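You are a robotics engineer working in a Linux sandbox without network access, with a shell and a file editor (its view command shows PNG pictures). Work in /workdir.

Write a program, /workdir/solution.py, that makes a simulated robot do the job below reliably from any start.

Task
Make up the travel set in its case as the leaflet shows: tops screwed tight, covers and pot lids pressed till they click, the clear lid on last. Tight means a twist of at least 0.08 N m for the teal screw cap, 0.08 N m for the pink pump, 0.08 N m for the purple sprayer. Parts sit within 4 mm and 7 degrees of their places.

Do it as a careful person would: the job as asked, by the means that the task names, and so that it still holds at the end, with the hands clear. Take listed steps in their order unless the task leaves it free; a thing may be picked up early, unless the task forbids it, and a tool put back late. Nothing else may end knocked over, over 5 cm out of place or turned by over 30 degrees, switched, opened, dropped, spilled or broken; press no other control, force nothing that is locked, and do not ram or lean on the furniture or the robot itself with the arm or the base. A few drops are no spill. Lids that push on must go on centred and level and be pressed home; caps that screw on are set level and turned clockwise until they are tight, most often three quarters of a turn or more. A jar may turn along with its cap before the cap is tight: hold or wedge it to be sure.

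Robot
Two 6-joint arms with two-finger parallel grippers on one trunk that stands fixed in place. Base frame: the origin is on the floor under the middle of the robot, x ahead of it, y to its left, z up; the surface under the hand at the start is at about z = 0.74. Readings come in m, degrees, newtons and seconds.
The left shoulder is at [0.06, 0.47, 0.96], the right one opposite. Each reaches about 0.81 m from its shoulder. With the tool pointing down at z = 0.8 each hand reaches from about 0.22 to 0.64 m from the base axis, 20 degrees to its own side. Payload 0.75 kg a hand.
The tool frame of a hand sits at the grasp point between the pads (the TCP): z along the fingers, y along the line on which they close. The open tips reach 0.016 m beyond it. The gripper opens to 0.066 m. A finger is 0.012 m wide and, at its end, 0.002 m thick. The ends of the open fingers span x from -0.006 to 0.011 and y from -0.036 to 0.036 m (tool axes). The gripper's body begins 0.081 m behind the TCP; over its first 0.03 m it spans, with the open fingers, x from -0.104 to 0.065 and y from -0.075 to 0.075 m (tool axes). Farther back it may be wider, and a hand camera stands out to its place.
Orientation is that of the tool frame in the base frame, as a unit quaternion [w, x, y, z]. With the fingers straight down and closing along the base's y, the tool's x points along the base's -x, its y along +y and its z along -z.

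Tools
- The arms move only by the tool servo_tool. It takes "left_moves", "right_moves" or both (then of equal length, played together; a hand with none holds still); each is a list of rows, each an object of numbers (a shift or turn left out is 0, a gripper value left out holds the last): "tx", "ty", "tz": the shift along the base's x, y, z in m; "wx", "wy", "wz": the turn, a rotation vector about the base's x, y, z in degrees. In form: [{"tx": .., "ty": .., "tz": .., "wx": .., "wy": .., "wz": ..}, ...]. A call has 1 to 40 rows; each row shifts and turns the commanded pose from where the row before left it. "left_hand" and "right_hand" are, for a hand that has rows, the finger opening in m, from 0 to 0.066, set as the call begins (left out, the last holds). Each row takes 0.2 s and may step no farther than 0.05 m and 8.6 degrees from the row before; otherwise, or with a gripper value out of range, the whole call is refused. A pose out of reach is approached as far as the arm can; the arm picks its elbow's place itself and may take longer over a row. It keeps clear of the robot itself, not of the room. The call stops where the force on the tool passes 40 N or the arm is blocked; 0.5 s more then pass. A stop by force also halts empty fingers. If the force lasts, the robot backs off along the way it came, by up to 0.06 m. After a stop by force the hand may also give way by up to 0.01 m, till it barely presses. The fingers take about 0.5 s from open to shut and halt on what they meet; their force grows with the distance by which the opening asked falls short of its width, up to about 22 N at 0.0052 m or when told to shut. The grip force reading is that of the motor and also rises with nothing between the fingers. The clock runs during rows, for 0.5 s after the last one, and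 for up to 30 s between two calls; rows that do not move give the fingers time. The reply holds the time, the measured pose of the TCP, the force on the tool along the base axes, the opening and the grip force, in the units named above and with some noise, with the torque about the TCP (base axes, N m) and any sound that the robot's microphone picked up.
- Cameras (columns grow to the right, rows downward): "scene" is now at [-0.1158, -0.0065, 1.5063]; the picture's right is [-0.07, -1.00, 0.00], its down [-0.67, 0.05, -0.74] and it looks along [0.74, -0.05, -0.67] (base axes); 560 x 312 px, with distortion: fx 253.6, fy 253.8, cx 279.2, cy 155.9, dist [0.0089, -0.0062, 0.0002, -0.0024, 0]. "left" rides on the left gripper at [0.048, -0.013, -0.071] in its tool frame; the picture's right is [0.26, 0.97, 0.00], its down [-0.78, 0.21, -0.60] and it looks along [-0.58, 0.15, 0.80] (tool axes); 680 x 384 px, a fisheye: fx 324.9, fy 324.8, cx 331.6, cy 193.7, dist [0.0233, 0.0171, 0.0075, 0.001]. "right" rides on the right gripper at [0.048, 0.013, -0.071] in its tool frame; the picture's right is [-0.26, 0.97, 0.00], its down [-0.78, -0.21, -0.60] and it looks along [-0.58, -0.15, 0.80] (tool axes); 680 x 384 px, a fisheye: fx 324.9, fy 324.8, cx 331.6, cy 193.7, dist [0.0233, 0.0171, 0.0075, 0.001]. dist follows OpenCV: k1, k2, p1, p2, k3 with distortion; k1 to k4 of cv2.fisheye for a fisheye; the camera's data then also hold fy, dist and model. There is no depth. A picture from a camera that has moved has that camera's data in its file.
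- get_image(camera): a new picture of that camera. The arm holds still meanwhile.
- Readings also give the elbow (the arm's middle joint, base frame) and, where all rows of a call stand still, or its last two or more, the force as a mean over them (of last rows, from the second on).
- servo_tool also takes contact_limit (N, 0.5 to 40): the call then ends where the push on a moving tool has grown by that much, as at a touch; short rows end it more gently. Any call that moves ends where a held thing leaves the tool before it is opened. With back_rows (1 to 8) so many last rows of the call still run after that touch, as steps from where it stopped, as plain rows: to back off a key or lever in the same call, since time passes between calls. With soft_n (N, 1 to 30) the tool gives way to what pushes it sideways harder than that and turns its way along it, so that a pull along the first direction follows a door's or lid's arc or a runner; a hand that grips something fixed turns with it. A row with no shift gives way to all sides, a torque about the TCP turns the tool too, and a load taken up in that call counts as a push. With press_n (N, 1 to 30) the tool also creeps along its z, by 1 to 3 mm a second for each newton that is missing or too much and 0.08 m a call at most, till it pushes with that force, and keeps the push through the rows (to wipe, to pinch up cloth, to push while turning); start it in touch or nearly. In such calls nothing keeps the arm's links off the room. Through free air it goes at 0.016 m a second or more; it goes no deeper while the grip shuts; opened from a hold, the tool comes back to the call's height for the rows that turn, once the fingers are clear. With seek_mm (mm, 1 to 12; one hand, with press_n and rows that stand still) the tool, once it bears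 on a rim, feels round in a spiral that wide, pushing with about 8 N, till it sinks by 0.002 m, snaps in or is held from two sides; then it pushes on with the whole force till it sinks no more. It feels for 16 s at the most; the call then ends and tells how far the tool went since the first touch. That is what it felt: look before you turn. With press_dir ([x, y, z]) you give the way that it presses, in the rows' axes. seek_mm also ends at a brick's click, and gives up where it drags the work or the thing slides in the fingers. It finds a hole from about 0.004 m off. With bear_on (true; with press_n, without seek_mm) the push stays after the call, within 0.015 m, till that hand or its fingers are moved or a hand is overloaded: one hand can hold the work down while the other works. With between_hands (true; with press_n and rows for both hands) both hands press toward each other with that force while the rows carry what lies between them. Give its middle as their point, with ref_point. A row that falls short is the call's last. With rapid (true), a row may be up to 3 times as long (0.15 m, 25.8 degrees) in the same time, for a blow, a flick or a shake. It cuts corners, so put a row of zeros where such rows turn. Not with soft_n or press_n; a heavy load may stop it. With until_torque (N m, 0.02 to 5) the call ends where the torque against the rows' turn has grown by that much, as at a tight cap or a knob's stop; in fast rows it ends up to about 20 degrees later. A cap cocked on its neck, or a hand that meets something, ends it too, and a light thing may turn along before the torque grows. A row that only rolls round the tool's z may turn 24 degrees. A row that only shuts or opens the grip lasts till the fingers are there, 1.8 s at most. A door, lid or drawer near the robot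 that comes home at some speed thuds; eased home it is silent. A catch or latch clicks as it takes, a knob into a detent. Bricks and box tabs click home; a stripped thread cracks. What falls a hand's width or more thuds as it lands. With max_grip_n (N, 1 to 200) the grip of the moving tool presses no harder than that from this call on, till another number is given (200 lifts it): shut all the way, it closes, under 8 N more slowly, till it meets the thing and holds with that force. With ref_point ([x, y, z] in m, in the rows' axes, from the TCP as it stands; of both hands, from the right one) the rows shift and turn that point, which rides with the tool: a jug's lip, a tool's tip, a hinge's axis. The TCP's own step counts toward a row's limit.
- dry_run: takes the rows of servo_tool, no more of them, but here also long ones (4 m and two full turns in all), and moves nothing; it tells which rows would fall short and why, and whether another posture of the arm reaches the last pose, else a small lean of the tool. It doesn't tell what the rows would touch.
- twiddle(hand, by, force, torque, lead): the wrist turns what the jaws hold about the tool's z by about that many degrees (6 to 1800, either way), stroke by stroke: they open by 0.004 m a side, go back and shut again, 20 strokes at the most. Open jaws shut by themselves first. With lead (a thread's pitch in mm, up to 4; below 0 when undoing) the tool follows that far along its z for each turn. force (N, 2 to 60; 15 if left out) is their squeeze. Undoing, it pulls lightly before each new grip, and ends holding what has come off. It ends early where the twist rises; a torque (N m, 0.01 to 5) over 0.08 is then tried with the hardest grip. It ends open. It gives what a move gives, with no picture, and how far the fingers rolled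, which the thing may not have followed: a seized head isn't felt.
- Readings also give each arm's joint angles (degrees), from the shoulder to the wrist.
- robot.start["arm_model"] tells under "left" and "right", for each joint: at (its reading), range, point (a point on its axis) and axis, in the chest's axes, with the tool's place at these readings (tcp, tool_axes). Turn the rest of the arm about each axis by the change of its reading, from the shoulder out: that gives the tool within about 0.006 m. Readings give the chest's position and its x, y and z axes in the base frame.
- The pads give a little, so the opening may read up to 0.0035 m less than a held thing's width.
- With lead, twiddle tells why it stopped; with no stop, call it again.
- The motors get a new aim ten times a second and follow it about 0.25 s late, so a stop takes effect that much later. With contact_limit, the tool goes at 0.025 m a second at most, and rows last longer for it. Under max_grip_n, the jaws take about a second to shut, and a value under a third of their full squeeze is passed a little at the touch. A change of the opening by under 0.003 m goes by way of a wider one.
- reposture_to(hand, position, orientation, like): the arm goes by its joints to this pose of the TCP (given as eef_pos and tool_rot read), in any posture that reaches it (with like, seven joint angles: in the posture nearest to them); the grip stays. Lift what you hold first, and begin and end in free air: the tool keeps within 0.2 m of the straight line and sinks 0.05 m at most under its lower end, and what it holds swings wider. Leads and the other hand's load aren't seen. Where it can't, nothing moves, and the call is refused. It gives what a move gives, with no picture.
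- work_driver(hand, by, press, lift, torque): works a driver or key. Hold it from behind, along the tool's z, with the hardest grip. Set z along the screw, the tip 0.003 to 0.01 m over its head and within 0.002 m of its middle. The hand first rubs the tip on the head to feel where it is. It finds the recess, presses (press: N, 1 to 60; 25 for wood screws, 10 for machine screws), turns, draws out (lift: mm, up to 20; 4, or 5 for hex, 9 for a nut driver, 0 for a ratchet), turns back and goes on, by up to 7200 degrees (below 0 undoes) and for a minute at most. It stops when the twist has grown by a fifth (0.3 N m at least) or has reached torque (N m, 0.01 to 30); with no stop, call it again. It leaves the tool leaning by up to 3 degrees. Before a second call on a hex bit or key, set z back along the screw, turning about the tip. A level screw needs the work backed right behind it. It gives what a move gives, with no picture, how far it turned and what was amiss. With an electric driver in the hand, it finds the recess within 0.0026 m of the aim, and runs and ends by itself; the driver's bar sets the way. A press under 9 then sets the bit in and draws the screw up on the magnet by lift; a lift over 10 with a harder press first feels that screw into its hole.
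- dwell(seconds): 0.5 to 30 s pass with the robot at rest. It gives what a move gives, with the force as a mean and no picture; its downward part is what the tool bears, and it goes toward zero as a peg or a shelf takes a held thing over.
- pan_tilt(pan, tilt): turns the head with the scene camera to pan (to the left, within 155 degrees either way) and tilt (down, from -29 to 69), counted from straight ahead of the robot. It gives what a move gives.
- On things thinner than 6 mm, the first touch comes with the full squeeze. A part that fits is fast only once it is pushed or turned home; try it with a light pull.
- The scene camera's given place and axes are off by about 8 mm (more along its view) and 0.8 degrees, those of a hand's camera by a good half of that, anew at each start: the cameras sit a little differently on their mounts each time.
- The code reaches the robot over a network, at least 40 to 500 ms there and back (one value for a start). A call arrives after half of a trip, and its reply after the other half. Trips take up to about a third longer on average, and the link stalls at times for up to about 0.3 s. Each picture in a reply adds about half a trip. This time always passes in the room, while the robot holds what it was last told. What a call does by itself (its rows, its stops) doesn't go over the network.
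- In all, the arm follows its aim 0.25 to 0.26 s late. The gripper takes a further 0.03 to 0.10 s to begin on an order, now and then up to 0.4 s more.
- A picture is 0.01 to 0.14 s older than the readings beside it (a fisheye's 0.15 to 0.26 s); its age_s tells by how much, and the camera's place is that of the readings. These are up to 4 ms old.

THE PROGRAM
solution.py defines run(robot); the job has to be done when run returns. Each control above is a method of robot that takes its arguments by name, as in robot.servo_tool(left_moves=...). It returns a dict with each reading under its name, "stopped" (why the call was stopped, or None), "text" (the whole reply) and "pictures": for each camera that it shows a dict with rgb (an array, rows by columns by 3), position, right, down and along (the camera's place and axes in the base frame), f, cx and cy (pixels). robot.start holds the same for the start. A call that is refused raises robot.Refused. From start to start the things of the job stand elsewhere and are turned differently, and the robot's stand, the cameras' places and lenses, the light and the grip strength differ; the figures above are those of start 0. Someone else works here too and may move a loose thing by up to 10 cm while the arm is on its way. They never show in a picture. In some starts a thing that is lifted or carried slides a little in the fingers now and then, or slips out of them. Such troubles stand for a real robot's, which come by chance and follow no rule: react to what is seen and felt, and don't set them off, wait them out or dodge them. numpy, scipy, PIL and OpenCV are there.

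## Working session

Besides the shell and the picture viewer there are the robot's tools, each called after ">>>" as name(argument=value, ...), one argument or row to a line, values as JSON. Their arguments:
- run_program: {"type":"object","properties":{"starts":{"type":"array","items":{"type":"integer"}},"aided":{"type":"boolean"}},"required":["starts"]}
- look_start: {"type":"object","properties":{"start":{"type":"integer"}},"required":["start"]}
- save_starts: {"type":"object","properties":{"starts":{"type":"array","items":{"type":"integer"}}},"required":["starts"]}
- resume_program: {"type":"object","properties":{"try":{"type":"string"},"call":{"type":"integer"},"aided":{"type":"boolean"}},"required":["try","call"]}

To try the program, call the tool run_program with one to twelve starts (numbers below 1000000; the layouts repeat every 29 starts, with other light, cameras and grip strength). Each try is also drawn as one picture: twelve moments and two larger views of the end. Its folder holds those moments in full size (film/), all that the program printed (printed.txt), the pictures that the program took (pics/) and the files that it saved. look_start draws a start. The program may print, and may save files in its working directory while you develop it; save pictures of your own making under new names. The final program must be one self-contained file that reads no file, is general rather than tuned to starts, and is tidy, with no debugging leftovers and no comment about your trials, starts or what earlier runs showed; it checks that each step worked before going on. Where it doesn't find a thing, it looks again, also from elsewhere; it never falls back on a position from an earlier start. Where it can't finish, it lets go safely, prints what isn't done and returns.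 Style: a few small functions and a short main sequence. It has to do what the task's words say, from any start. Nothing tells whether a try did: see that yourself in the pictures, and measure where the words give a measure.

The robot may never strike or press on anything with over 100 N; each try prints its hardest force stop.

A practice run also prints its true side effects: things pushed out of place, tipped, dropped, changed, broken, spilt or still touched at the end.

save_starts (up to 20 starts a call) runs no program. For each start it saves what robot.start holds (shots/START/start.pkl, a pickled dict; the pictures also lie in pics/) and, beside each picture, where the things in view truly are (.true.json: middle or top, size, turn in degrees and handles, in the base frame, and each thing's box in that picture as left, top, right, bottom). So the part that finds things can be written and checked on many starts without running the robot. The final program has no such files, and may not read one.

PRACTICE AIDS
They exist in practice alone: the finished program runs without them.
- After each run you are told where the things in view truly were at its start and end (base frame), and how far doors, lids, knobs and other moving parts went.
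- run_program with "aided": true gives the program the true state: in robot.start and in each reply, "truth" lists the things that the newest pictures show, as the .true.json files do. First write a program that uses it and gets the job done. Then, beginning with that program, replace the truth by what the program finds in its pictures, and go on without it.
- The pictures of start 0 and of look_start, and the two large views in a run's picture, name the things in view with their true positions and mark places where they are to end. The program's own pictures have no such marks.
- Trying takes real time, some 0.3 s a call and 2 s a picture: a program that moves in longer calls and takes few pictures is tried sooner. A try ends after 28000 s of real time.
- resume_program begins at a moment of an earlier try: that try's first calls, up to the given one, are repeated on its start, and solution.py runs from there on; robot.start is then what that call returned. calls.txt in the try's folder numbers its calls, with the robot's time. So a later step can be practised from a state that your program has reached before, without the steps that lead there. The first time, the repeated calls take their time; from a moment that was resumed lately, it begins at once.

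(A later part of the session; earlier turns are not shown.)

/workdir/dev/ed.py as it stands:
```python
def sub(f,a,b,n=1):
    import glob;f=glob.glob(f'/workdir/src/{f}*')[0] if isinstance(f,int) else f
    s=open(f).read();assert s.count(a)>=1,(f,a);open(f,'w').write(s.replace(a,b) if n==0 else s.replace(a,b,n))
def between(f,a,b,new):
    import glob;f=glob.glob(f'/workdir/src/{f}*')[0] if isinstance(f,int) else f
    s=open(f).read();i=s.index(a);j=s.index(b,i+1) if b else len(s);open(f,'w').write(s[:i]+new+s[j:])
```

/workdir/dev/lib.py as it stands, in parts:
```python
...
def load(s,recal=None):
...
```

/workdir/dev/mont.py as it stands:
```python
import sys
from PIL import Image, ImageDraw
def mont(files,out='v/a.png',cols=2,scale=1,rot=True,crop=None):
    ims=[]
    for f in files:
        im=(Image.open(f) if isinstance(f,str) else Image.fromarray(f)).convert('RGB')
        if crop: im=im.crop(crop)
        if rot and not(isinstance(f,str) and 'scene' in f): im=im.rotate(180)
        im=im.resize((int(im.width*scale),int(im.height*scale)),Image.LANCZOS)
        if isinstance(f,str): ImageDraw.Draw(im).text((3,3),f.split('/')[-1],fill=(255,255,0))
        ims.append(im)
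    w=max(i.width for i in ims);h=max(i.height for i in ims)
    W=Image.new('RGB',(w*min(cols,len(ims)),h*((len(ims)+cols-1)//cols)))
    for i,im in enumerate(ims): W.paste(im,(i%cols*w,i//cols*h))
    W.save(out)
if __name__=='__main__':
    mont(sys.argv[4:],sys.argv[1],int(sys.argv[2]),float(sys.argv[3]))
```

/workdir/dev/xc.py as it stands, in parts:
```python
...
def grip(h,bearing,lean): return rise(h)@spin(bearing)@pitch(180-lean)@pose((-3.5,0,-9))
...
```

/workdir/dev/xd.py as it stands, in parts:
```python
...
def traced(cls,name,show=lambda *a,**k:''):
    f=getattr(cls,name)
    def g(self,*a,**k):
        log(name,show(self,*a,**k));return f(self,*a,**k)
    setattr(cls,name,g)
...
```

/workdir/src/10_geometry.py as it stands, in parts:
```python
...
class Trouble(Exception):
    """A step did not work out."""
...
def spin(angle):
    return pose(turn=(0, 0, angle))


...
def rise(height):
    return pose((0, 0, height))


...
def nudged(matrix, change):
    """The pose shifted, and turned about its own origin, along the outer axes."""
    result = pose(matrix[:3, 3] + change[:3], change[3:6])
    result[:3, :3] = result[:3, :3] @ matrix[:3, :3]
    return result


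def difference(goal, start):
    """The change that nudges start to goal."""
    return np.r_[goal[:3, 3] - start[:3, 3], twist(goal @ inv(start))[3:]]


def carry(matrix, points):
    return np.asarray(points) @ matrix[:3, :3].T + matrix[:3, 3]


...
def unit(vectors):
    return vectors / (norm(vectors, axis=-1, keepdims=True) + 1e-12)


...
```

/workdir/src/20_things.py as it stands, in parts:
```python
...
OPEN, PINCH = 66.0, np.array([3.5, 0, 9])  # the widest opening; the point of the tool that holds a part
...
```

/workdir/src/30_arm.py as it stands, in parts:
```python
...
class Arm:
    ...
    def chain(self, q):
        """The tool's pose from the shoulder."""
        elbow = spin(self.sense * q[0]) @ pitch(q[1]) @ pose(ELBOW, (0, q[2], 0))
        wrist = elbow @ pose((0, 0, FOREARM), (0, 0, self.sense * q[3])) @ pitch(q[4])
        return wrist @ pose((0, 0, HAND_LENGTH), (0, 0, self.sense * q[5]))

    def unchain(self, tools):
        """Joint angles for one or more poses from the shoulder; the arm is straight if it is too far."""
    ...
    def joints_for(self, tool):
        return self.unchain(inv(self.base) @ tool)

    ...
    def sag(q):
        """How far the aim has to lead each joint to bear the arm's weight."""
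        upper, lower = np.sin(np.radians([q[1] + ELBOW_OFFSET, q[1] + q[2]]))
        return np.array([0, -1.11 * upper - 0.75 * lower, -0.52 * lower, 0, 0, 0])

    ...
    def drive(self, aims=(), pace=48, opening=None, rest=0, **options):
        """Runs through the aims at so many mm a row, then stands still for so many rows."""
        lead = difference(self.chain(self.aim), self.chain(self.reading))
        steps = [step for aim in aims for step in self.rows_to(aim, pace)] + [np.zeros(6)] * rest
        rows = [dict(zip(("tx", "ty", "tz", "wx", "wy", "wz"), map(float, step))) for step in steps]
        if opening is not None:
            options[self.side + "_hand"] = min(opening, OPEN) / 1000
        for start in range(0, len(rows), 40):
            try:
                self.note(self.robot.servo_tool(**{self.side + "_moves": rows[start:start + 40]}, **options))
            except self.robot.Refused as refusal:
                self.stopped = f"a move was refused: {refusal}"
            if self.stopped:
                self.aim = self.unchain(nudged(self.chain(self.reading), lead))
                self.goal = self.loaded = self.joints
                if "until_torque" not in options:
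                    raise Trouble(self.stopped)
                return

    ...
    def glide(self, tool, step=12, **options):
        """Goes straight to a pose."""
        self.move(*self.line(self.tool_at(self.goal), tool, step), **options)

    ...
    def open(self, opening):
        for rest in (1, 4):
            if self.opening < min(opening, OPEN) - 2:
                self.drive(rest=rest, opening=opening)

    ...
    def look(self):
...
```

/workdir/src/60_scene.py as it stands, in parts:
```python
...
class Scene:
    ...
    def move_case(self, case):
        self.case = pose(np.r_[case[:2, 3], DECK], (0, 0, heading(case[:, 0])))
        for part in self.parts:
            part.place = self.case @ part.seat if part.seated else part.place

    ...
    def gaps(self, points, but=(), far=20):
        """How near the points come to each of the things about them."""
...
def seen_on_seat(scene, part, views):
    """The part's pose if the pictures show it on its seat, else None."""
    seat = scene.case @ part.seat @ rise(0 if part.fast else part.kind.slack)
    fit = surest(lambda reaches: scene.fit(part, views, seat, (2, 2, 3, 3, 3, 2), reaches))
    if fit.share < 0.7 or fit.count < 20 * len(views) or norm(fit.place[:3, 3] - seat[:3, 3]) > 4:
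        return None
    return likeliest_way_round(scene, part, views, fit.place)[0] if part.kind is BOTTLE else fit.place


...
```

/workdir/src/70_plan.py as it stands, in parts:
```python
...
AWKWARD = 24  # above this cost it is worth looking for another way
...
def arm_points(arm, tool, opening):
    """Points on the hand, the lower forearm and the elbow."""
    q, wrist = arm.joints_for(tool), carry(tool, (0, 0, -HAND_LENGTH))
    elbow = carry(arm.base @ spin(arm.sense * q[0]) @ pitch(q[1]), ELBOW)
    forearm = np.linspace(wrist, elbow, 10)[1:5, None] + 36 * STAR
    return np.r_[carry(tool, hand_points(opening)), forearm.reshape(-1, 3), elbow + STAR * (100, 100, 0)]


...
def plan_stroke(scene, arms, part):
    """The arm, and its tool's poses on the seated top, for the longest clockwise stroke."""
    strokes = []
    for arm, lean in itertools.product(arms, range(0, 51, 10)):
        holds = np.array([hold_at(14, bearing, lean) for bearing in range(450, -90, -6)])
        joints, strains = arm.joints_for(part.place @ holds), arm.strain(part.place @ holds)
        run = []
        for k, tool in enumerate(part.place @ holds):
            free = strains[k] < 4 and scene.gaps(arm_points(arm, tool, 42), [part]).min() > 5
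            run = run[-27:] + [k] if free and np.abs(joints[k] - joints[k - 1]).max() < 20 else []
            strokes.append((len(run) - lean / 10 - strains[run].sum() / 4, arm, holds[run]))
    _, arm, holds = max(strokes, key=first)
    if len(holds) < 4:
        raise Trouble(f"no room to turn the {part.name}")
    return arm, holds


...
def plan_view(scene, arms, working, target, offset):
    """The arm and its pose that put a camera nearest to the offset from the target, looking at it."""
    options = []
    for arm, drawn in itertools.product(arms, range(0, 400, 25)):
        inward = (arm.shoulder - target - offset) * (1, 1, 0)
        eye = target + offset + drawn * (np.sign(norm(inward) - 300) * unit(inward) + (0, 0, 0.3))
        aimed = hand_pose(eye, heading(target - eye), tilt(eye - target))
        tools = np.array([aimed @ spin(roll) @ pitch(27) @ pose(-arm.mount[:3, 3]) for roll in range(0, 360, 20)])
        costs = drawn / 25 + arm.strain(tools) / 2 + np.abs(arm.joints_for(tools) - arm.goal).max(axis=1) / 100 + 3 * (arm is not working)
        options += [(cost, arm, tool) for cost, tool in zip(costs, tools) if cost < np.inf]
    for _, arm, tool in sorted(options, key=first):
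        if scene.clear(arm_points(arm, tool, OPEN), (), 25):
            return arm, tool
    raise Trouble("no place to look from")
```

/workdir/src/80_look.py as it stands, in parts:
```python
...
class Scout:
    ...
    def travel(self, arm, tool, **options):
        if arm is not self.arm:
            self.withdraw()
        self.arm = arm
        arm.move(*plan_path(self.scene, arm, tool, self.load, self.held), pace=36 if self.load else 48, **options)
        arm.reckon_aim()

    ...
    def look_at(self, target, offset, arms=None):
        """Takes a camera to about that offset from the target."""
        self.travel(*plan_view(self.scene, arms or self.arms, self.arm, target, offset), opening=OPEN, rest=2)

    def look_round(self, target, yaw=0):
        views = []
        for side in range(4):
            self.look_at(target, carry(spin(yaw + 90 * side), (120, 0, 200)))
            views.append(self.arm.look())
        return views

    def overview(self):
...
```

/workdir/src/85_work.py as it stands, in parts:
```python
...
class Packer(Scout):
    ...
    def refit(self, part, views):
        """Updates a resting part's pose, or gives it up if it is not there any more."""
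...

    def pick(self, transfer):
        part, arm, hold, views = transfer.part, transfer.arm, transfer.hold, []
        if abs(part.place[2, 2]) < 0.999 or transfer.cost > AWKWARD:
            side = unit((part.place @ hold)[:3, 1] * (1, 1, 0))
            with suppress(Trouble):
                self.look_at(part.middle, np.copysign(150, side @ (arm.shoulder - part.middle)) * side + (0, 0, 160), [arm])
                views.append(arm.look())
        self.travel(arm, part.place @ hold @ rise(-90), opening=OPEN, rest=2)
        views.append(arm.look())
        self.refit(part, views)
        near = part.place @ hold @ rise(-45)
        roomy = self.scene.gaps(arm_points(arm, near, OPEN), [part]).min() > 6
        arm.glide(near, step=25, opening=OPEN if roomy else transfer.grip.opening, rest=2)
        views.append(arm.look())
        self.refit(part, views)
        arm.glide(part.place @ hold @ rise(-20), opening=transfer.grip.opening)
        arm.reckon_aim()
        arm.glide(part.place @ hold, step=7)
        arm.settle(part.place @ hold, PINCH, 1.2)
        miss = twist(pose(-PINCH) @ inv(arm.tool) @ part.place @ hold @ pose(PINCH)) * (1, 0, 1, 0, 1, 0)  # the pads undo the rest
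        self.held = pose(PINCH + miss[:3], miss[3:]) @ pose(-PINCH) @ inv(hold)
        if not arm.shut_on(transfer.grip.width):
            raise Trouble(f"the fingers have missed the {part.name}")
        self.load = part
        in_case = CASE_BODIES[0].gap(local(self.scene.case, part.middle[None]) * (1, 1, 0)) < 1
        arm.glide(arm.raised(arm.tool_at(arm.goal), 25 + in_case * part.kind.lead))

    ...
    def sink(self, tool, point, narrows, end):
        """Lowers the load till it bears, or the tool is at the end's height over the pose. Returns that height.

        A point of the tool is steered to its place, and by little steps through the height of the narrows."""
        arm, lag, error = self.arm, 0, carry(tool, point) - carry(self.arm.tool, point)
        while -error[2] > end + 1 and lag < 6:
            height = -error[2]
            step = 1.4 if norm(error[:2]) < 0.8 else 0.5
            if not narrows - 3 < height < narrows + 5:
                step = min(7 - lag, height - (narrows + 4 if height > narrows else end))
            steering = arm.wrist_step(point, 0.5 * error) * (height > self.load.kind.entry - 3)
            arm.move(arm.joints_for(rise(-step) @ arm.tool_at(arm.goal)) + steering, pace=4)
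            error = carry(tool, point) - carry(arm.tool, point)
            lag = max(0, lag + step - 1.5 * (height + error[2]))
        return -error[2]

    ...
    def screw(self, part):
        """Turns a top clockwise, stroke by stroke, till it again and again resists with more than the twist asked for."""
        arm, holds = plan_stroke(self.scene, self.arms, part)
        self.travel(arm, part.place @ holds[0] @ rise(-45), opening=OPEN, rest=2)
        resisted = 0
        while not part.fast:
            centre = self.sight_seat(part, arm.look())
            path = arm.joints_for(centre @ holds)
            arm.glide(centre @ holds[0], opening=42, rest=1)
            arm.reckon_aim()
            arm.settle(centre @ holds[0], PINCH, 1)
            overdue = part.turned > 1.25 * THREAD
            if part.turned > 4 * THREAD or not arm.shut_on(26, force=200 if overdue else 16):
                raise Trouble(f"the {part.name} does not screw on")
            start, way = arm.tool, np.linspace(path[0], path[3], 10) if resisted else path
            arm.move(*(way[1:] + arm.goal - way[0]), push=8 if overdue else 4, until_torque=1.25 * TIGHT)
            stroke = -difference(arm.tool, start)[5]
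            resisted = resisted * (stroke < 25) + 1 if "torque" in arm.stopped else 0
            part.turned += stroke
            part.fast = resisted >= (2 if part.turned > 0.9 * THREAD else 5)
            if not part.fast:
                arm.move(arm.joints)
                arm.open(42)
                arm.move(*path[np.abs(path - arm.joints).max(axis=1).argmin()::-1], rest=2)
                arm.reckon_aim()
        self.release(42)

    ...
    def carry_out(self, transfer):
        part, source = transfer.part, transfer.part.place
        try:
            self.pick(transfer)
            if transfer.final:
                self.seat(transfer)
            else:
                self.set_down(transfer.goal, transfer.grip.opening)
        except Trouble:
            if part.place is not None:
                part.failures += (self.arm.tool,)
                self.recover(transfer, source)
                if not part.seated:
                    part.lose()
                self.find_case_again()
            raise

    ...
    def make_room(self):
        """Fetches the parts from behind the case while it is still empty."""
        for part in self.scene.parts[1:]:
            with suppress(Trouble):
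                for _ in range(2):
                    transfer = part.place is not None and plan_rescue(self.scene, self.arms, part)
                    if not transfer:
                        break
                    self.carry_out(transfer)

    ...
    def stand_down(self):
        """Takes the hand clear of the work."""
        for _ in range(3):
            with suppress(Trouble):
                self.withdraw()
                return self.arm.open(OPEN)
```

```bash
cd /workdir; cat src/40_view.py src/50_calibrate.py
```

```text
# ---------------------------------------------------------------- pictures

def camera_pose(picture):
    u, _, v = np.linalg.svd(np.c_[picture["right"], picture["down"], picture["along"]])
    matrix = pose(1000 * np.array(picture["position"]))
    matrix[:3, :3] = u @ v
    return matrix


def sample(image, pixels):
    return cv2.remap(image, pixels.astype(np.float32), None, cv2.INTER_LINEAR, borderMode=cv2.BORDER_REPLICATE)


def grown(mask, pixels):
    disc = cv2.getStructuringElement(cv2.MORPH_ELLIPSE, (2 * pixels + 1,) * 2)
    return cv2.dilate(mask.astype(np.uint8), disc) > 0


# Each colour's hue between the hues at which it has faded out, and its least saturation.
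HUES = {"navy": (170, 224, 278, 0.13), "teal": (120, 180, 214, 0.13), "pink": (268, 336, 392, 0.085),
        "purple": (225, 256, 320, 0.1), "yellow": (36, 47, 100, 0.2), "green": (55, 104, 165, 0.13)}


class View:
    """A picture with its camera's pose and the pixels that are of no use."""

    def __init__(self, picture, camera, balance=1):
        self.raw, self.balance = np.asarray(picture["rgb"], np.uint8), balance
        self.camera, self.eye = camera, camera[:3, 3]
        self.fisheye = picture["model"] == "fisheye"
        self.focal = np.array([picture["f"], picture["fy"]])
        self.centre = np.array([picture["cx"], picture["cy"]]) - 0.5
        self.distortion = np.array(picture["dist"], float)
        rows, columns = np.indices(self.raw.shape[:2])
        self.hidden = np.hypot(columns - self.centre[0], rows - self.centre[1]) > 1.11 * self.focal[0]
        self.hidden[:2] = self.hidden[-2:] = self.hidden[:, :2] = self.hidden[:, -2:] = True

    def project(self, points):
        local = (points - self.eye) @ self.camera[:3, :3]
        radius, k = norm(local[..., :2], axis=-1) + 1e-9, self.distortion
        if self.fisheye:
            a = np.arctan2(radius, local[..., 2])
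            bent = a * (1 + a * a * (k[0] + a * a * (k[1] + a * a * (k[2] + a * a * k[3]))))
        else:
            a = np.minimum(radius / np.maximum(local[..., 2], 1), 2)
            bent = a * (1 + a * a * (k[0] + a * a * k[1]))
        return local[..., :2] * (bent / radius)[..., None] * self.focal + self.centre

    def rays(self, pixels):
        lens = cv2.fisheye if self.fisheye else cv2
        flat = ((np.reshape(pixels, (-1, 1, 2)) - self.centre) / self.focal).astype(float)
        flat = lens.undistortPoints(flat, np.eye(3), self.distortion)[:, 0]
        return unit(np.c_[flat, np.ones(len(flat))]) @ self.camera[:3, :3].T

    def on_level(self, pixels, height):
        rays = self.rays(pixels)
        return self.eye + rays * (height - self.eye[2]) / np.minimum(rays[:, 2:], -1e-3)

    def cover(self, points, margin=0):
        """The pixels that a convex thing takes up."""
        mask = np.zeros(self.hidden.shape, np.uint8)
        corners = np.clip(self.project(points), -2000, 2000) * 16
        cv2.fillConvexPoly(mask, cv2.convexHull(corners.astype(np.int32)), 1, shift=4)
        return grown(mask, margin)

    def first_met(self, points, bodies):
        """At what share of their length the lines of sight to the points meet the first of the bodies (inf if never)."""
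        shares, rays = np.full(len(points), np.inf), unit(points - self.eye)
        for place, solid in bodies:
            middle = carry(place, solid.middle) - self.eye
            if middle @ middle - (rays @ middle).max(initial=0) ** 2 < solid.radius ** 2:
                shares = np.minimum(shares, solid.met(local(place, self.eye), local(place, points), 0.5))
        return shares

    def shows(self, pixels):
        index = np.clip(np.round(pixels), 0, np.array(self.hidden.shape[::-1]) - 1).astype(int)
        return ~self.hidden[index[..., 1], index[..., 0]]

    @property
    def rgb(self):
        return self.raw * np.float32(self.balance)

    @property
    @lru_cache(maxsize=6)
    def whiteness(self):
        return np.minimum.reduce(cv2.split(self.rgb))

    @property
    @lru_cache(maxsize=6)
    def brightness(self):
        return np.maximum.reduce(cv2.split(self.rgb))

    @lru_cache(maxsize=4)
    def tint(self, colour):
        """How much of the colour each pixel has."""
        low, hue, high = np.radians(HUES[colour][:3])
        shares = [np.sin(np.radians([0, 120, 240]) - end) / np.sin(hue - end) for end in (low, high)]
        return np.minimum(*cv2.split(cv2.transform(self.rgb, np.array(shares)))).clip(0)

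    @lru_cache(maxsize=6)
    def purity(self, colour):
        """The tint with light and shade somewhat evened out."""
        return 120 * self.tint(colour) / (self.brightness + 60)

    def saturation(self, colour, points):
        pixels = self.project(points)[None]
        return sample(self.tint(colour), pixels)[0] / (sample(self.brightness, pixels)[0] + 5)

    def patches(self, colour):
        if colour == "navy":  # walls and table have its hue, but are not darker than what is round them
            around = cv2.morphologyEx(self.whiteness, cv2.MORPH_CLOSE, np.ones((71, 71)))
            return (self.tint(colour) > HUES[colour][3] * self.brightness) & (self.whiteness < 0.75 * around)
        smooth = [cv2.GaussianBlur(image, (0, 0), 0.8) for image in (self.tint(colour), self.brightness)]
        return smooth[0] > HUES[colour][3] * (smooth[1] + 25)

    def contours(self, place, solids):
        """For each solid, those of its bounding edges that none of the others crosses."""
        eye = carry(inv(place), self.eye)
        for solid in solids:
            edges = solid.contour(eye, max(1.2, solid.radius / 20))
            for other in solids:
                edges = edges if other is solid else edges[np.isinf(other.met(eye, edges[:, 0], 0.7))]
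            yield solid, edges

    def edge_pixels(self, place, edges):
        """Where edges (rows of point, tangent, outward) show, with their outward normals."""
        pixels, ahead, outside = (self.project(carry(place, edges[:, 0] + 0.1 * step))
                                  for step in (0, edges[:, 1], edges[:, 2]))
        normals = unit((ahead - pixels)[:, ::-1] * [1, -1])
        return pixels, normals * np.sign(np.sum((outside - pixels) * normals, axis=1))[:, None]

    def match(self, place, edges, image, reach, least, zoom=1):
        """Pairs each edge point with the nearest steep outward fall of the image. So many pixels as zoom count as one."""
        (pixels, normals), reach = self.edge_pixels(place, edges), reach * zoom
        if not len(edges):
            return Matches(self, edges[:, 0], pixels, normals, 0)
        steps = np.arange(-reach - 2, reach + 2.1, 0.5)
        lines = pixels[:, None] + normals[:, None] * steps[:, None]
        along = normals[:, None, ::-1] * [1, -1]
        profile = sum(sample(image, lines + k * along) for k in (-1, 0, 1)) / 3
        fall = -2 * ndimage.gaussian_filter1d(profile, 1.5, axis=1, order=1)
        fall = fall if fall.ndim == 2 else norm(fall, axis=2)
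        before, here, after, steps = fall[:, 3:-5], fall[:, 4:-4], fall[:, 5:-3], steps[4:-4]
        merit = here * (here >= before) * (here > after) * (here > least) * np.exp(-0.5 * (steps / reach) ** 2)
        merit *= self.shows(lines[:, 4:-4])
        best = np.arange(len(pixels)), merit.argmax(axis=1)
        bow = np.minimum(before[best] - 2 * here[best] + after[best], -1e-6)
        found = pixels + normals * (steps[best[1]] + 0.25 * (before[best] - after[best]) / bow)[:, None]
        shown = self.shows(pixels)
        good = shown & (merit[best] > 0)
        return Matches(self, edges[good, 0], found[good], normals[good] / zoom, int(shown.sum()))


@dataclass
class Matches:
    view: View
    points: np.ndarray
    pixels: np.ndarray
    normals: np.ndarray
    sought: int

    def errors(self, place):
        return np.sum((self.view.project(carry(place, self.points)) - self.pixels) * self.normals, axis=1)


@dataclass
class Fit:
    place: np.ndarray
    sought: int  # edge points that should show
    count: int  # those that agree
    information: np.ndarray

    @property
    def share(self):
        return self.count / max(1, self.sought)


def fit_edges(find_matches, guess, spread, reaches, pivot=None, bleed=0.15):
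    """Moves a pose about a pivot till its edges lie on those in the pictures, searching ever more narrowly."""
    pivot = pose(guess[:3, 3]) if pivot is None else pivot
    offset = inv(pivot) @ guess
    change = np.zeros(7)  # the last entry: how far all edges bleed outward, in pixels

    def moved(x):
        return pivot @ pose(x[:3], x[3:6]) @ offset

    def residual(x):
        place = moved(x)
        return np.concatenate([group.errors(place) for group in groups] + [[]]) + x[6]

    for reach in reaches:
        groups = [group for group in find_matches(moved(change), reach) if group.sought]
        change, errors, information = solve(residual, np.r_[spread, bleed], change, max(0.4, reach / 4), 3)
    count = int(np.sum(np.abs(errors) < max(0.9, 0.45 * reaches[-1])))
    return Fit(moved(change), sum(group.sought for group in groups), count, information[:6, :6])


def surest(attempt):
    """The fit of a narrow search, unless that is poor and a wider one convinces."""
    best = attempt((4, 3, 3))
    for reaches in ((9, 5, 3, 3), (18, 10, 6, 3, 3)):
        if best.share < 0.9 and (wider := attempt(reaches)).share > max(0.75, best.share):
            best = wider
    return best


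def rough_fit(view, guess, edges, image, reach):
    """Slides, turns and scales the edges' picture to where it fits best; gives that pose."""
    slope = np.stack(np.gradient(cv2.GaussianBlur(image, (0, 0), 2.5))[::-1], axis=-1)
    slope *= (~view.hidden / (norm(slope, axis=2) + 4))[..., None]
    pixels, normals = view.edge_pixels(guess, edges)
    middle, limit = pixels.mean(axis=0), np.array(image.shape[::-1]) - 1
    shifts = np.mgrid[-reach:reach + 1:3, -reach:reach + 1:3].reshape(2, -1).T
    trials = []
    for angle, size in itertools.product((-6, -3, 0, 3, 6), (0.92, 0.96, 1, 1.04, 1.08)):
        shape = (pixels - middle) @ spin(angle)[:2, :2] * size + middle
        index = np.clip(np.round(shape).astype(int) + shifts[:, None], 0, limit)
        scores = -np.einsum("spk,pk->s", slope[index[..., 1], index[..., 0]], normals)
        trials.append((scores.max(), shape + shifts[scores.argmax()]))
    best = max(trials, key=first)[1]
    change = solve(lambda x: (view.project(carry(nudged(guess, x), edges[:, 0])) - best).ravel() / 10,
                   (30, 30, 30, 3, 3, 3))[0]
    return nudged(guess, change)


# ---------------------------------------------------------------- the case and the calibration

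def spot_case(view):
    """The case's rough pose and how well it matches, from a plan view of the picture."""
    cell = 4
    grid = np.mgrid[150:900:cell, -600:700:cell, DECK:DECK + 1].squeeze().transpose(1, 2, 0)
    plan = sample(view.whiteness, view.project(grid))
    trials = []
    for angle in range(0, 360, 5):
        template = np.zeros((57, 57), np.float32)
        for shape, shade in [((59, 86), 1.0)] + [(cutout, 0.3) for cutout in CASE_CUTOUTS]:
            corners = carry(spin(angle), outline(*shape)[:, 0])[:, 1::-1] / cell + 28
            cv2.fillConvexPoly(template, np.round(corners * 16).astype(np.int32), shade, shift=4)
        _, score, _, (column, row) = cv2.minMaxLoc(cv2.matchTemplate(plan, template, cv2.TM_CCOEFF_NORMED))
        trials.append((score, pose(grid[row + 28, column + 28], (0, 0, angle))))
    return max(trials, key=first)


def colour_balance(views, case):
    """Gains that give the felt in front of the case its known colour."""
    felt = carry(case, np.mgrid[-180:-90:10, -200:200:10, FELT - DECK:FELT - DECK + 1].reshape(3, -1).T)
    colours = np.concatenate([sample(view.rgb, view.project(felt)[None])[0, view.shows(view.project(felt))] for view in views])
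    return np.array([1.03, 1, 0.94]) / np.median((colours + 1) / (colours[:, 1:2] + 1), axis=0)


def whitening(fit, noise):
    return np.linalg.cholesky(inv(inv(fit.information) + np.diag(np.square(noise)))).T


class Calibration:
    """Finds an arm's joint offsets, the pose of its base and that of its camera on the hand."""

    SPREAD = (1, 0.5, 0.6, 2, 2, 2) + (15, 15, 1.5, 0.3, 0.3, 1) + (4, 4, 4, 0.5, 0.5, 0.5)

    def __init__(self, arm, scene):
        self.arm, self.scene, self.case, self.given_mount = arm, scene, scene.case, arm.mount
        self.values, self.sightings, self.fingers = np.zeros(18), [], None
        self.views, self.readings = [], []

    def unpack(self, x):
        return x[:6], nudged(pose(self.arm.shoulder), x[6:12]), nudged(self.given_mount, x[12:])

    def residual(self, x):
        offsets, base, mount = self.unpack(x)
        errors = [weights @ difference(base @ self.arm.chain(reading + offsets) @ mount @ seen, self.case)
                  for reading, seen, weights in self.sightings]
        if self.fingers:
            seen, weights = self.fingers
            errors.append(weights @ twist(mount @ seen))
        return np.concatenate(errors)

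    def update(self):
        self.values = solve(self.residual, self.SPREAD, self.values, scale=4)[0]
        self.arm.offsets, self.arm.base, self.arm.mount = self.unpack(self.values)
        for view, reading in zip(self.views, self.readings):
            view.camera[:] = self.arm.tool_at(reading + self.arm.offsets) @ self.arm.mount

    def sight_case(self, search=0):
        """Takes a picture and uses it if the case shows within so many pixels of where it is expected."""
        view = self.arm.look()
        view.hidden = grown(view.hidden, 8 if search else 0)
        self.views.append(view)
        self.readings.append(self.arm.reading)
        guess = rough_fit(view, self.case, CASE_EDGES[::3], view.whiteness, search) if search else self.case
        fit = self.scene.fit_case(view, guess, (20, 20, 20, 5, 5, 5), (6, 4, 3, 2, 1.5))
        if fit.share > 0.6 and fit.count > 180:
            weights = whitening(fit, (0.2, 0.2, 0.25, 0.07, 0.07, 0.07))
            self.sightings.append((self.arm.reading, inv(view.camera) @ fit.place, weights))
            self.update()

    def sight_fingers(self):
        """In the mean of the pictures the room blurs away and the fingers stay."""
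        darkness = -sum(view.rgb.mean(axis=2) for view in self.views) / len(self.views)
        view, edges = View(self.arm.robot.start["pictures"][self.arm.side], self.arm.mount), finger_edges(OPEN)
        fit = fit_edges(lambda place, reach: [view.match(place, edges, darkness, reach, 3)],
                        np.eye(4), (1.5, 1.5, 1.5, 0.5, 0.5, 3), (14, 8, 4, 2))
        if fit.share > 0.6:
            self.fingers = inv(view.camera) @ fit.place, whitening(fit, (0.15, 0.15, 0.2, 0.05, 0.05, 0.05))
            self.update()


def viewpoint(arm, target, distance, swing, lean, roll):
    """Joint angles that show the target just beyond the fingertips, or None if there are none."""
    bearing = heading(target - arm.shoulder) + swing
    for more in range(0, 50, 4):
        tool = hand_pose((0, 0, 0), bearing, lean + more, roll)
        tool[:3, 3] = target - tool[:3, :3] @ (arm.mount[:3, 3] + distance * unit(np.array([-0.3, -0.12 * arm.sense, 1])))
        q = arm.joints_for(tool)
        if np.all((q > JOINT_LOW) & (q < JOINT_HIGH)):
            return q
    return None


def calibrate(arm, scene):
    calibration, case = Calibration(arm, scene), scene.case
    for distance, swing, lean, roll in ((270, 0, 0, 0), (290, -55, 28, 0), (340, 0, 35, 15), (290, 55, 28, 0),
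                                        (255, 40, 15, 110), (270, -10, 35, 120), (290, 0, 10, 10),
                                        (270, -10, 30, -90), (255, -30, 5, -120)):
        q = viewpoint(arm, case[:3, 3], distance, arm.sense * swing, lean, arm.sense * roll)
        if q is not None:
            arm.move(q, opening=OPEN, rest=2)
            calibration.sight_case(66 if len(calibration.sightings) < 3 else 24)
    if len(calibration.sightings) < 5:
        raise Trouble(f"the {arm.side} camera does not make out the case")
    calibration.sight_fingers()
    arm.balance = colour_balance(calibration.views, case)
    for view in calibration.views:
        view.balance = arm.balance
    return calibration
```

```bash
cd /workdir; cat dev/ed.py; cat dev/xd.py | head -120; cat dev/xe.py; cat dev/sm; cat dev/lib.py
```

```text
def sub(f,a,b,n=1):
    import glob;f=glob.glob(f'/workdir/src/{f}*')[0] if isinstance(f,int) else f
    s=open(f).read();assert s.count(a)>=1,(f,a);open(f,'w').write(s.replace(a,b) if n==0 else s.replace(a,b,n))
def between(f,a,b,new):
    import glob;f=glob.glob(f'/workdir/src/{f}*')[0] if isinstance(f,int) else f
    s=open(f).read();i=s.index(a);j=s.index(b,i+1) if b else len(s);open(f,'w').write(s[:i]+new+s[j:])


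import pickle,time,os,sys
CALLS=[]
np.set_printoptions(precision=1,suppress=True,linewidth=200)
LOG=open('log.txt','a',buffering=1);NOW=[0];TRUTH={};LAST={}
def log(*a): LOG.write(' '.join(map(str,(f'{NOW[0]:.0f}',)+a))+'\n')
TN={'teal bottle':'teal travel bottle','pink bottle':'pink travel bottle','purple bottle':'purple travel bottle','pink cover':'pink pump cover','purple cover':'purple sprayer cover','yellow pot':'yellow travel pot','green pot':'green travel pot','clear lid':'clear case lid'}
def tn(p): return TN.get(p.name,p.name)
def mid(p,P=None):
    z=p.kind.corners[:,2];return carry(p.place if P is None else P,(0,0,(z.min()+z.max())/2))
class Spy:
    def __init__(s,r): s.r=r;s.start=r.start;s.Refused=r.Refused;s.n=0
    def __getattr__(s,name):
        def call(**k):
            r=getattr(s.r,name)(**k);s.n+=1;NOW[0]=r.get('time_s',NOW[0]);TRUTH.update({t['name']:dict(t,at=NOW[0]) for t in r.get('truth') or ()} if name=='get_image' else {});LAST[name]=r
            x=' | '.join(l for l in r['text'].split('\n') if l and not l.startswith(('time_s','left_','right_','chest','head','truth')) and 'allow a turn' not in l)
            if name=='servo_tool':CALLS.append(k)
            if x and name=='servo_tool':log('   !!',x[:200])
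            return r
        return call
def traced(cls,name,show=lambda *a,**k:''):
    f=getattr(cls,name)
    def g(self,*a,**k):
        log(name,show(self,*a,**k));return f(self,*a,**k)
    setattr(cls,name,g)
traced(Scout,'look_round',lambda s,t,*a:t)
traced(Scout,'take_stock',lambda s,v:f'cpu {time.process_time():.0f}')
def audit(sc):
    W=sc.case@inv(pose(np.r_[np.array(TRUTH['travel case']['centre'][:2])*1000,780],(0,0,TRUTH['travel case']['yaw']+90)))
    for p in sc.parts:
        t=TRUTH.get(tn(p))
        if p.place is None or not t:log(f"  MISSING {p.name}",t and t['centre']);continue
        e=mid(p)-carry(W,np.array(t['centre'])*1000);tl=tilt(p.place[:,2]);dt=abs(tl-t['tilt']);dy=(heading(p.place[:,0])+270-t['yaw'])%360-180 if p.kind is BOTTLE and tl<40 else 0
        if norm(e)>3 or dt>6 or abs(dy)>8:log(f"  OFF {p.name} {e} tilt {t['tilt']} {tl:.0f} dy {dy:.0f}")
def dump(w,name):
    pickle.dump(dict(arms=[{k:v for k,v in vars(a).items() if k!='robot'} for a in w.arms],arm=w.arms.index(w.arm),scene={k:v for k,v in vars(w.scene).items() if k!='parts'},
      parts=[{k:v for k,v in vars(p).items() if k not in('kind','base','seat')} for p in w.scene.parts]),open(name,'wb'))
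def describe(p,t):
    a=t.arm;S=p.place@t.hold;D=t.goal@t.hold
    al=np.degrees(np.arctan2(-t.hold[2,0],-t.hold[2,2]))
    return f"{a.side[0].upper()}{t.grip.height:.0f}{'b' if t.grip.back else ''} a{al:.0f} l{lean_of(S):.0f}>{lean_of(D):.0f} c{t.cost:.0f}"+('' if t.final else f" @{t.goal[0,3]:.0f},{t.goal[1,3]:.0f},t{tilt(t.goal[:,2]):.0f}")
traced(Packer,'pick',lambda s,t:f'{t.part.name} {describe(t.part,t)}')
for n in('set_down','recover','search','find_case_again'):traced(Packer,n)
def after(cls,name,show):
    f=getattr(cls,name)
    def g(self,*a,**k):
        b=dict(held=self.held,place=a[0].place if a and isinstance(a[0],Part) else None);r=f(self,*a,**k);log('  ',name,show(self,r,b,*a,**k));return r
    setattr(cls,name,g)
FITS=[];_fe=fit_edges
def fit_edges(*a,**k):
    f=_fe(*a,**k);FITS.append(f);return f
def fs(k=-1): return f'{FITS[k].share:.2f}/{FITS[k].count}'
def err(w,p):
    t=TRUTH.get(tn(p));c=TRUTH.get('travel case')
    if not t or not c or t['at']!=NOW[0]:return ''
    W=w.scene.case@inv(pose(np.r_[np.array(c['centre'][:2])*1000,780],(0,0,c['yaw']+90)));P=p.place
    return f" ERR {mid(p)-carry(W,np.array(t['centre'])*1000)} t{tilt(P[:,2]):.0f}/{t['tilt']}"
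if VERBOSE:
    after(Packer,'refit',lambda s,r,b,p,v:f'#{PICS[0]} {difference(p.place,b["place"])} {fs()}'+err(s,p))
    after(Packer,'check_hold',lambda s,r,b:f'#{PICS[0]} {difference(s.held,b["held"])} {fs()} w{s.arm.opening:.1f}'+err(s,s.load))
    after(Packer,'sight_seat',lambda s,r,b,p,v:f'{difference(r,s.scene.case@p.seat)} {fs(-2) if p.base else ""} {fs()}')
    after(Packer,'sink',lambda s,r,b,tool,pt,n,end:f'{r<end+3} {np.r_[carry(s.arm.tool,pt)-carry(tool,pt),difference(s.arm.tool,tool)[3:]]}')
    after(Packer,'press',lambda s,r,b:f'{r} {difference(s.arm.tool@s.held,s.scene.case@s.load.seat)[:3]}')
_move=Arm.move
def mv(a,*p,**k):
    s=a.tool;_move(a,*p,**k)
    if 'until_torque' in k and VERBOSE:log('   stroke',difference(a.tool@pose(PINCH),s@pose(PINCH)),f'w{a.opening:.1f}')
    elif VERBOSE>1 and REF and norm(difference(a.tool,REF[0])[:3])<18:log('     g',difference(a.tool_at(a.goal),REF[0])[:3],'is',difference(a.tool,REF[0]),'dq',np.round(100*(a.joints-a.goal)).astype(int),'tr',a.trail[:3],'F',np.round(LAST['servo_tool'][a.side+'_ft_force']))
REF=[];_ss=Packer.sight_seat
def ss(w,p,v):
    r=_ss(w,p,v)
    if w.load:T=w.arm.tool_at(w.arm.goal);REF[:]=[pose(r[:3,3]-(T@w.held)[:3,3])@T]
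    return r
Packer.sight_seat=ss
Arm.move=mv
PICS=[0];_look=Arm.look
def spylook(a):
    v=_look(a);PICS[0]+=1;p=dict(LAST['get_image']['pictures'][a.side]);p['rgb']=cv2.imencode('.png',p['rgb'])[1]
    with open('looks.pkl','ab') as f:pickle.dump(dict(side=a.side,pic=p,reading=a.reading,w=a.opening,n=a.robot.n,truth=LAST['get_image'].get('truth')),f)
    return v
Arm.look=spylook
_print=print
def print(*a,**k): log('PRINT',*a)
_adv=Packer.advance
def adv(s,p,*a):
    dump(s,f'state{s.robot.n}.pkl');log(f'== {p.name} call {s.robot.n}')
    if STOP and STOP(s,p):p.fast=True;return
    return _adv(s,p,*a)
Packer.advance=adv
_fi=Packer.fit_in
def fi(w,p):
    if p.base and not p.base.fast:return log('SKIPPED',p.name)
    try:_fi(w,p)
    except Trouble as e:log('FAILED',e)
Packer.fit_in=fi
_dr=Arm.drive
def dr(a,*p,**k):
    try:_dr(a,*p,**k)
    finally:
        with open('drives.pkl','ab') as f:pickle.dump(dict(side=a.side,aim=a.aim,reading=a.reading,trail=a.trail.copy(),goal=a.goal-a.offsets,calls=CALLS[:],stopped=a.stopped,t=NOW[0],by=[sys._getframe(i).f_code.co_name for i in range(1,7)]),f);CALLS.clear()
Arm.drive=dr
_gb=Packer.get_bearings
def gb(w):
    if RESUME:
        d=pickle.load(open(f'/workdir/runs/{RESUME[0]}/state{RESUME[1]}.pkl','rb'));w.robot.n=RESUME[1]
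        for a,v in zip(w.arms,d['arms']):vars(a).update(v)
        w.arm=w.arms[d['arm']];w.scene=Scene(d['scene']['case'],d['scene']['sheet'],w.parts);vars(w.scene).update(d['scene'])
        for p,v in zip(w.scene.parts,d['parts']):vars(p).update(v)
    else:
        _gb(w);dump(w,'state.pkl')
        if TRUTH:audit(w.scene)
Packer.get_bearings=gb
_run=run
def run(robot):
    spy=Spy(robot)
    if RESUME:spy.start=pickle.load(open(f"/workdir/shots/{int(RESUME[0].split('start')[1])%29}/start.pkl",'rb'))
    try:_run(spy)
    except (SystemExit,Trouble) as e:log('ENDED',e)
    log('end cpu',round(time.process_time()))
_sink=Packer.sink
def sk(w,tool,pt,n,end):
    T=[];m=Arm.move
    def mm(a,*p,**k):m(a,*p,**k);T.append(carry(a.tool,pt)-carry(tool,pt))
    Arm.move=mm
    try:return _sink(w,tool,pt,n,end)
    finally:Arm.move=m;log('    path',' '.join(f'{e[0]:.1f},{e[1]:.1f},{e[2]-n:.1f}' for e in T if -5<e[2]-n<8))
Packer.sink=sk
_adv2=Packer.advance
def adv2(s,p):
    p.tries=getattr(p,'tries',0)+1
    if p.tries>8:raise Trouble('dev limit')
    return _adv2(s,p)
Packer.advance=adv2

_sos=seen_on_seat
def seen_on_seat(sc,p,vs):
    n=len(FITS);r=_sos(sc,p,vs);f=max(FITS[n:],key=lambda f:f.share);log('   onseat' if r is not None else '   OFFSEAT',p.name,f'#{PICS[0]} {f.share:.2f}/{f.count}',difference(f.place,sc.case@p.seat));return r
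#!/bin/bash
cd /workdir; n=${1:-$(ls runs | tail -1 | cut -c1-3)}
for d in $(ls -d runs/${n}_start* | sort -V); do echo "--- $d"; CAP=${CAP:-1800} dev/lg 150 $(basename $d) 'PRINT|FAILED|SKIP|MISS|OFF|ENDED|end cpu|sink False|press False|heard: [^s]|stopped in.*(force|block)' | uniq; done
import glob,pickle,sys,json
sys.path.insert(0,'/workdir/dev')
for f in sorted(glob.glob('/workdir/src/*.py')): exec(compile(open(f).read(),f,'exec'))
from mont import mont
np.set_printoptions(precision=2,suppress=True,linewidth=170)
class Fake:
    def __init__(s,n): s.start=pickle.load(open(f'/workdir/shots/{n}/start.pkl','rb'))
def truth(s):
    T={}
    for f in sorted(glob.glob(f'/workdir/shots/{s%29}/pics/*.true.json')):
        for t in json.load(open(f))['things']: T[t['name']]=t
    return T
DS=sorted(int(f.split('/')[-1][:-4]) for f in glob.glob('/workdir/data/*.pkl'))
def load(s,recal=None):
    D,case,cal,st=pickle.load(open(f'/workdir/data/{s}.pkl','rb'));R=Fake.__new__(Fake);R.start=st
    A={h:Arm(R,h) for h in('left','right')};V=[];T={}
    for h,a in A.items():
        a.offsets,a.base,a.mount=cal[h]
        def mk(d):
            a.reading,a.opening=d['reading'],d['w'];R.get_image=lambda camera:dict(pictures={h:d['pic']});v=a.look();v.tag=d['tag'];v.side=h;v.reading=d['reading'];return v
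        a.balance=1;a.balance=colour_balance([mk(d) for d in D if d['side']==h and d['tag']=='cal'],case)
        V+=[mk(d) for d in D if d['side']==h]
        if recal:
            vs=[v for v in V if v.side==h];recal(a,Arm(R,h).mount,case,vs)
            for v in vs:v.camera=a.tool_at(v.reading+a.offsets)@a.mount;v.eye=v.camera[:3,3]
    for d in D:T.update({t['name']:t for t in d['truth']})
    W=case@inv(pose(np.r_[np.array(T['travel case']['centre'][:2])*1000,780]))
    for t in T.values():t['c']=carry(W,np.array(t['centre'])*1000)
    p=D[0]['pic'];return V,case,T,View(p,camera_pose(p)),A
def crop(v,P,r=40,size=200,pts=None):
    c=v.project(P);h=r*v.focal[0]/norm(P-v.camera[:3,3]);k=size/(2*h)
    M=np.array([[-k,0,size/2+k*c[0]],[0,-k,size/2+k*c[1]]]);im=cv2.warpAffine(v.rgb.clip(0,255).astype(np.uint8),M,(size,size),flags=cv2.INTER_CUBIC)
    if pts is not None:
        for q in v.project(pts)@M[:,:2].T+M[:,2]:cv2.circle(im,tuple(np.round(q*16).astype(int)),9,(255,255,0),-1,cv2.LINE_AA,4)
    return im
TN={'teal bottle':'teal travel bottle','pink bottle':'pink travel bottle','purple bottle':'purple travel bottle','pink cover':'pink pump cover','purple cover':'purple sprayer cover','yellow pot':'yellow travel pot','green pot':'green travel pot','clear lid':'clear case lid'}
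def tn(p): return TN.get(p.name,p.name)
def mid(p,P=None):
    z=p.kind.skin[:,2];return carry(p.place if P is None else P,(0,0,(z.min()+z.max())/2))
def wrap(a): return (a+180)%360-180
def restore(path,s=0):
    d=pickle.load(open(path,'rb'));R=Fake(s%29);arms=[Arm(R,h) for h in('left','right')]
    for a,v in zip(arms,d['arms']):vars(a).update(v)
    sc=Scene(d['scene']['case'],d['scene']['sheet'],leaflet());vars(sc).update(d['scene'])
    for p,v in zip(sc.parts,d['parts']):vars(p).update(v)
    return sc,arms
def surveyed(s):
    d=sorted(glob.glob(f'/workdir/runs/*_start{s}/views.pkl'))[-1][:-10];sc,arms=restore(d+'/state.pkl',s);D,T=pickle.load(open(d+'/views.pkl','rb'));V=[]
    for x in D:
        a=arms[x['side']=='right'];a.reading,a.opening=x['reading'],x['w'];p=dict(x['pic'],rgb=cv2.imdecode(x['pic']['rgb'],1));a.robot.get_image=lambda camera:dict(pictures={camera:p});V.append(a.look())
    W=sc.case@inv(pose(np.r_[np.array(T['travel case']['centre'][:2])*1000,780]))
    for t in T.values():t['c']=carry(W,np.array(t['centre'])*1000)
    return sc,arms,V,T
def unpickle(f):
    with open(f,'rb') as h:
        while True:
            try:yield pickle.load(h)
            except EOFError:return
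class Run:
    def __init__(r,pat='*'):
        r.dir=sorted(glob.glob(f'/workdir/runs/{pat}'))[-1];r.s=int(r.dir.split('start')[1]);r.D=list(unpickle(r.dir+'/looks.pkl'))
        r.states=sorted(int(f.split('state')[-1][:-4]) for f in glob.glob(r.dir+'/state[0-9]*.pkl'))
    def state(r,n): 
        k=[k for k in r.states if k<=n];return restore(f"{r.dir}/state{k[-1] if k else ''}.pkl",r.s)
    def view(r,i):
        x=r.D[i-1];sc,arms=r.state(x['n']);a=arms[x['side']=='right'];a.reading,a.opening=x['reading'],x['w'];p=dict(x['pic'],rgb=cv2.imdecode(x['pic']['rgb'],1))
        a.robot.get_image=lambda camera:dict(pictures={camera:p});v=a.look();v.truth={t['name']:t for t in x['truth'] or()};return v,sc,a
def part(sc,n): return [p for p in sc.parts if p.name==n][0]
def cpts(v,p,place): return carry(place,np.concatenate([e for _,e in v.contours(place,p.kind.solids)])[::2,0])
def detail(sc,p,v,place,reach=3):
    o=[]
    for s,e in v.contours(place,p.kind.solids):
        e=e[sc.in_sight(v,carry(place,e[:,0]),[p])];m=v.match(place,e,s.shade*v.whiteness if s.shade else v.tint(p.colour),reach,2);x=m.errors(place)
        o.append(f'{len(x)}/{m.sought} {np.percentile(x,[10,50,90]).round(1) if len(x) else ""}')
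    return ' | '.join(o)+f' d{norm(v.eye-place[:3,3]):.0f}'
```

```bash
cd /workdir; cat > /tmp/e.py <<'EOF'
exec(open('/workdir/dev/ed.py').read())
# 1
sub(70,'''        inward = (arm.shoulder - target - offset) * (1, 1, 0)
        eye = target + offset + drawn * (np.sign(norm(inward) - 300) * unit(inward) + (0, 0, 0.3))
''','''        inward = ((400, 0.6 * arm.shoulder[1], 0) - target - offset) * (1, 1, 0)
        eye = target + offset + min(drawn, norm(inward)) * unit(inward) + (0, 0, 0.3 * drawn)
''')
sub(80,'''            self.look_at(target, carry(spin(yaw + 90 * side), (120, 0, 200)))
            views.append(self.arm.look())
        return views
''','''            if self.look_at(target, carry(spin(yaw + 90 * side), (120, 0, 200))):
                views.append(self.arm.look())
        return views
''')
sub(80,'''        """Takes a camera to about that offset from the target."""
        self.travel(*plan_view(self.scene, arms or self.arms, self.arm, target, offset), opening=OPEN, rest=2)
''','''        """Takes a camera to about that offset from the target. Tells whether there is room for that."""
        if station := plan_view(self.scene, arms or self.arms, self.arm, target, offset):
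            self.travel(*station, opening=OPEN, rest=2)
        return bool(station)
''')
sub(70,'''looking at it."""''','''looking at it, or None."""''')
sub(70,'''    raise Trouble("no place to look from")''','''    return None''')
# 3
sub(30,'''        lead = difference(self.chain(self.aim), self.chain(self.reading))
''','')
sub(30,'''                self.aim = self.unchain(nudged(self.chain(self.reading), lead))
''','''                self.aim, self.trail = self.reading + 0.8 * self.sag(self.joints), np.zeros(6)
''')
# 2
between(85,'    def pick(self','        arm.glide(part.place @ hold @ rise(-20)','''    def approach(self, transfer):
        """Brings the hand near the part. Tells whether that lies as the plan has it."""
        part, arm, hold, planned, views = transfer.part, transfer.arm, transfer.hold, transfer.part.place, []
        if abs(part.place[2, 2]) < 0.999 or transfer.cost > AWKWARD:
            side = unit((part.place @ hold)[:3, 1] * (1, 1, 0))
            if self.look_at(part.middle, np.copysign(150, side @ (arm.shoulder - part.middle)) * side + (0, 0, 160), [arm]):
                views.append(arm.look())
        self.travel(arm, part.place @ hold @ rise(-90), opening=OPEN, rest=2)
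        views.append(arm.look())
        self.refit(part, views)
        if norm(difference(part.place, planned)) < 9:
            near = part.place @ hold @ rise(-45)
            roomy = self.scene.gaps(arm_points(arm, near, OPEN), [part]).min() > 6
            arm.glide(near, step=25, opening=OPEN if roomy else transfer.grip.opening, rest=2)
            self.refit(part, views + [arm.look()])
        return norm(difference(part.place, planned)) < 9

    def pick(self, transfer):
        part, arm, hold = transfer.part, transfer.arm, transfer.hold
''')
sub(85,'''            self.pick(transfer)
            if transfer.final:''','''            if not self.approach(transfer):
                return
            self.pick(transfer)
            if transfer.final:''')
sub(85,"for _ in range(2):\n                    transfer = part","for _ in range(3):\n                    transfer = part")
# 4
sub(85,'''            path = arm.joints_for(centre @ holds)
''','''            self.scene.move_case(centre @ inv(part.seat))
            path = arm.joints_for(centre @ holds)
''')
sub(70,"strains[run].sum() / 4","np.sum(strains[run] ** 2) / 4")
# 5
sub(85,"narrows - 3 < height","narrows - 5 < height")
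sub(85,"self.load.kind.entry - 3)","self.load.kind.entry - 5)")
# 6
sub(60,"seat, (2, 2, 3, 3, 3, 2), reaches","seat, (1, 1, 3, 2, 2, 2), reaches")
sub(60,"seat[:3, 3]) > 4:","seat[:3, 3]) > 5:")
sub('/workdir/dev/xe.py' if "traced(Packer,'pick'" in open('/workdir/dev/xe.py').read() else '/workdir/dev/xd.py',"traced(Packer,'pick',","traced(Packer,'approach',")
EOF
python /tmp/e.py; grep -n "look_at" src/*.py; grep -n "pick" dev/lg dev/L dev/k*.py | head
```

```text
src/80_look.py:21:    def look_at(self, target, offset, arms=None):
src/80_look.py:30:            if self.look_at(target, carry(spin(yaw + 90 * side), (120, 0, 200))):
src/80_look.py:55:                self.look_at(carry(self.scene.board, (x - shift, -arm.sense * (y + shift), 0)), (0, arm.sense * shift, 310))
src/85_work.py:24:            if self.look_at(part.middle, np.copysign(150, side @ (arm.shoulder - part.middle)) * side + (0, 0, 160), [arm]):
src/85_work.py:153:            self.look_at(part.middle, part.place[:3, :3] @ (130, 0, 170))
src/85_work.py:192:            self.look_at(scene.case[:3, 3], offset)
dev/k1.py:6:        m=re.match(r'\d+ pick (\w+) ([a-z ]+) ([LR])\S+ a(\S+)',l)
dev/k2.py:4:for x in unpickle(d+'/drives.pkl'):
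dev/k3.py:4:    for i,x in enumerate(unpickle(d+'/looks.pkl'),1):
dev/k4.py:4:for d in unpickle(r.dir+'/drives.pkl'):
dev/k5.py:7:        m=re.search(r'pick (.*) ([LR])\d+b? a(-?\d+)',l)
dev/k7.py:3:for x in unpickle(r.dir+'/drives.pkl'):
dev/k8.py:12:for x in unpickle(r.dir+'/drives.pkl'):
```

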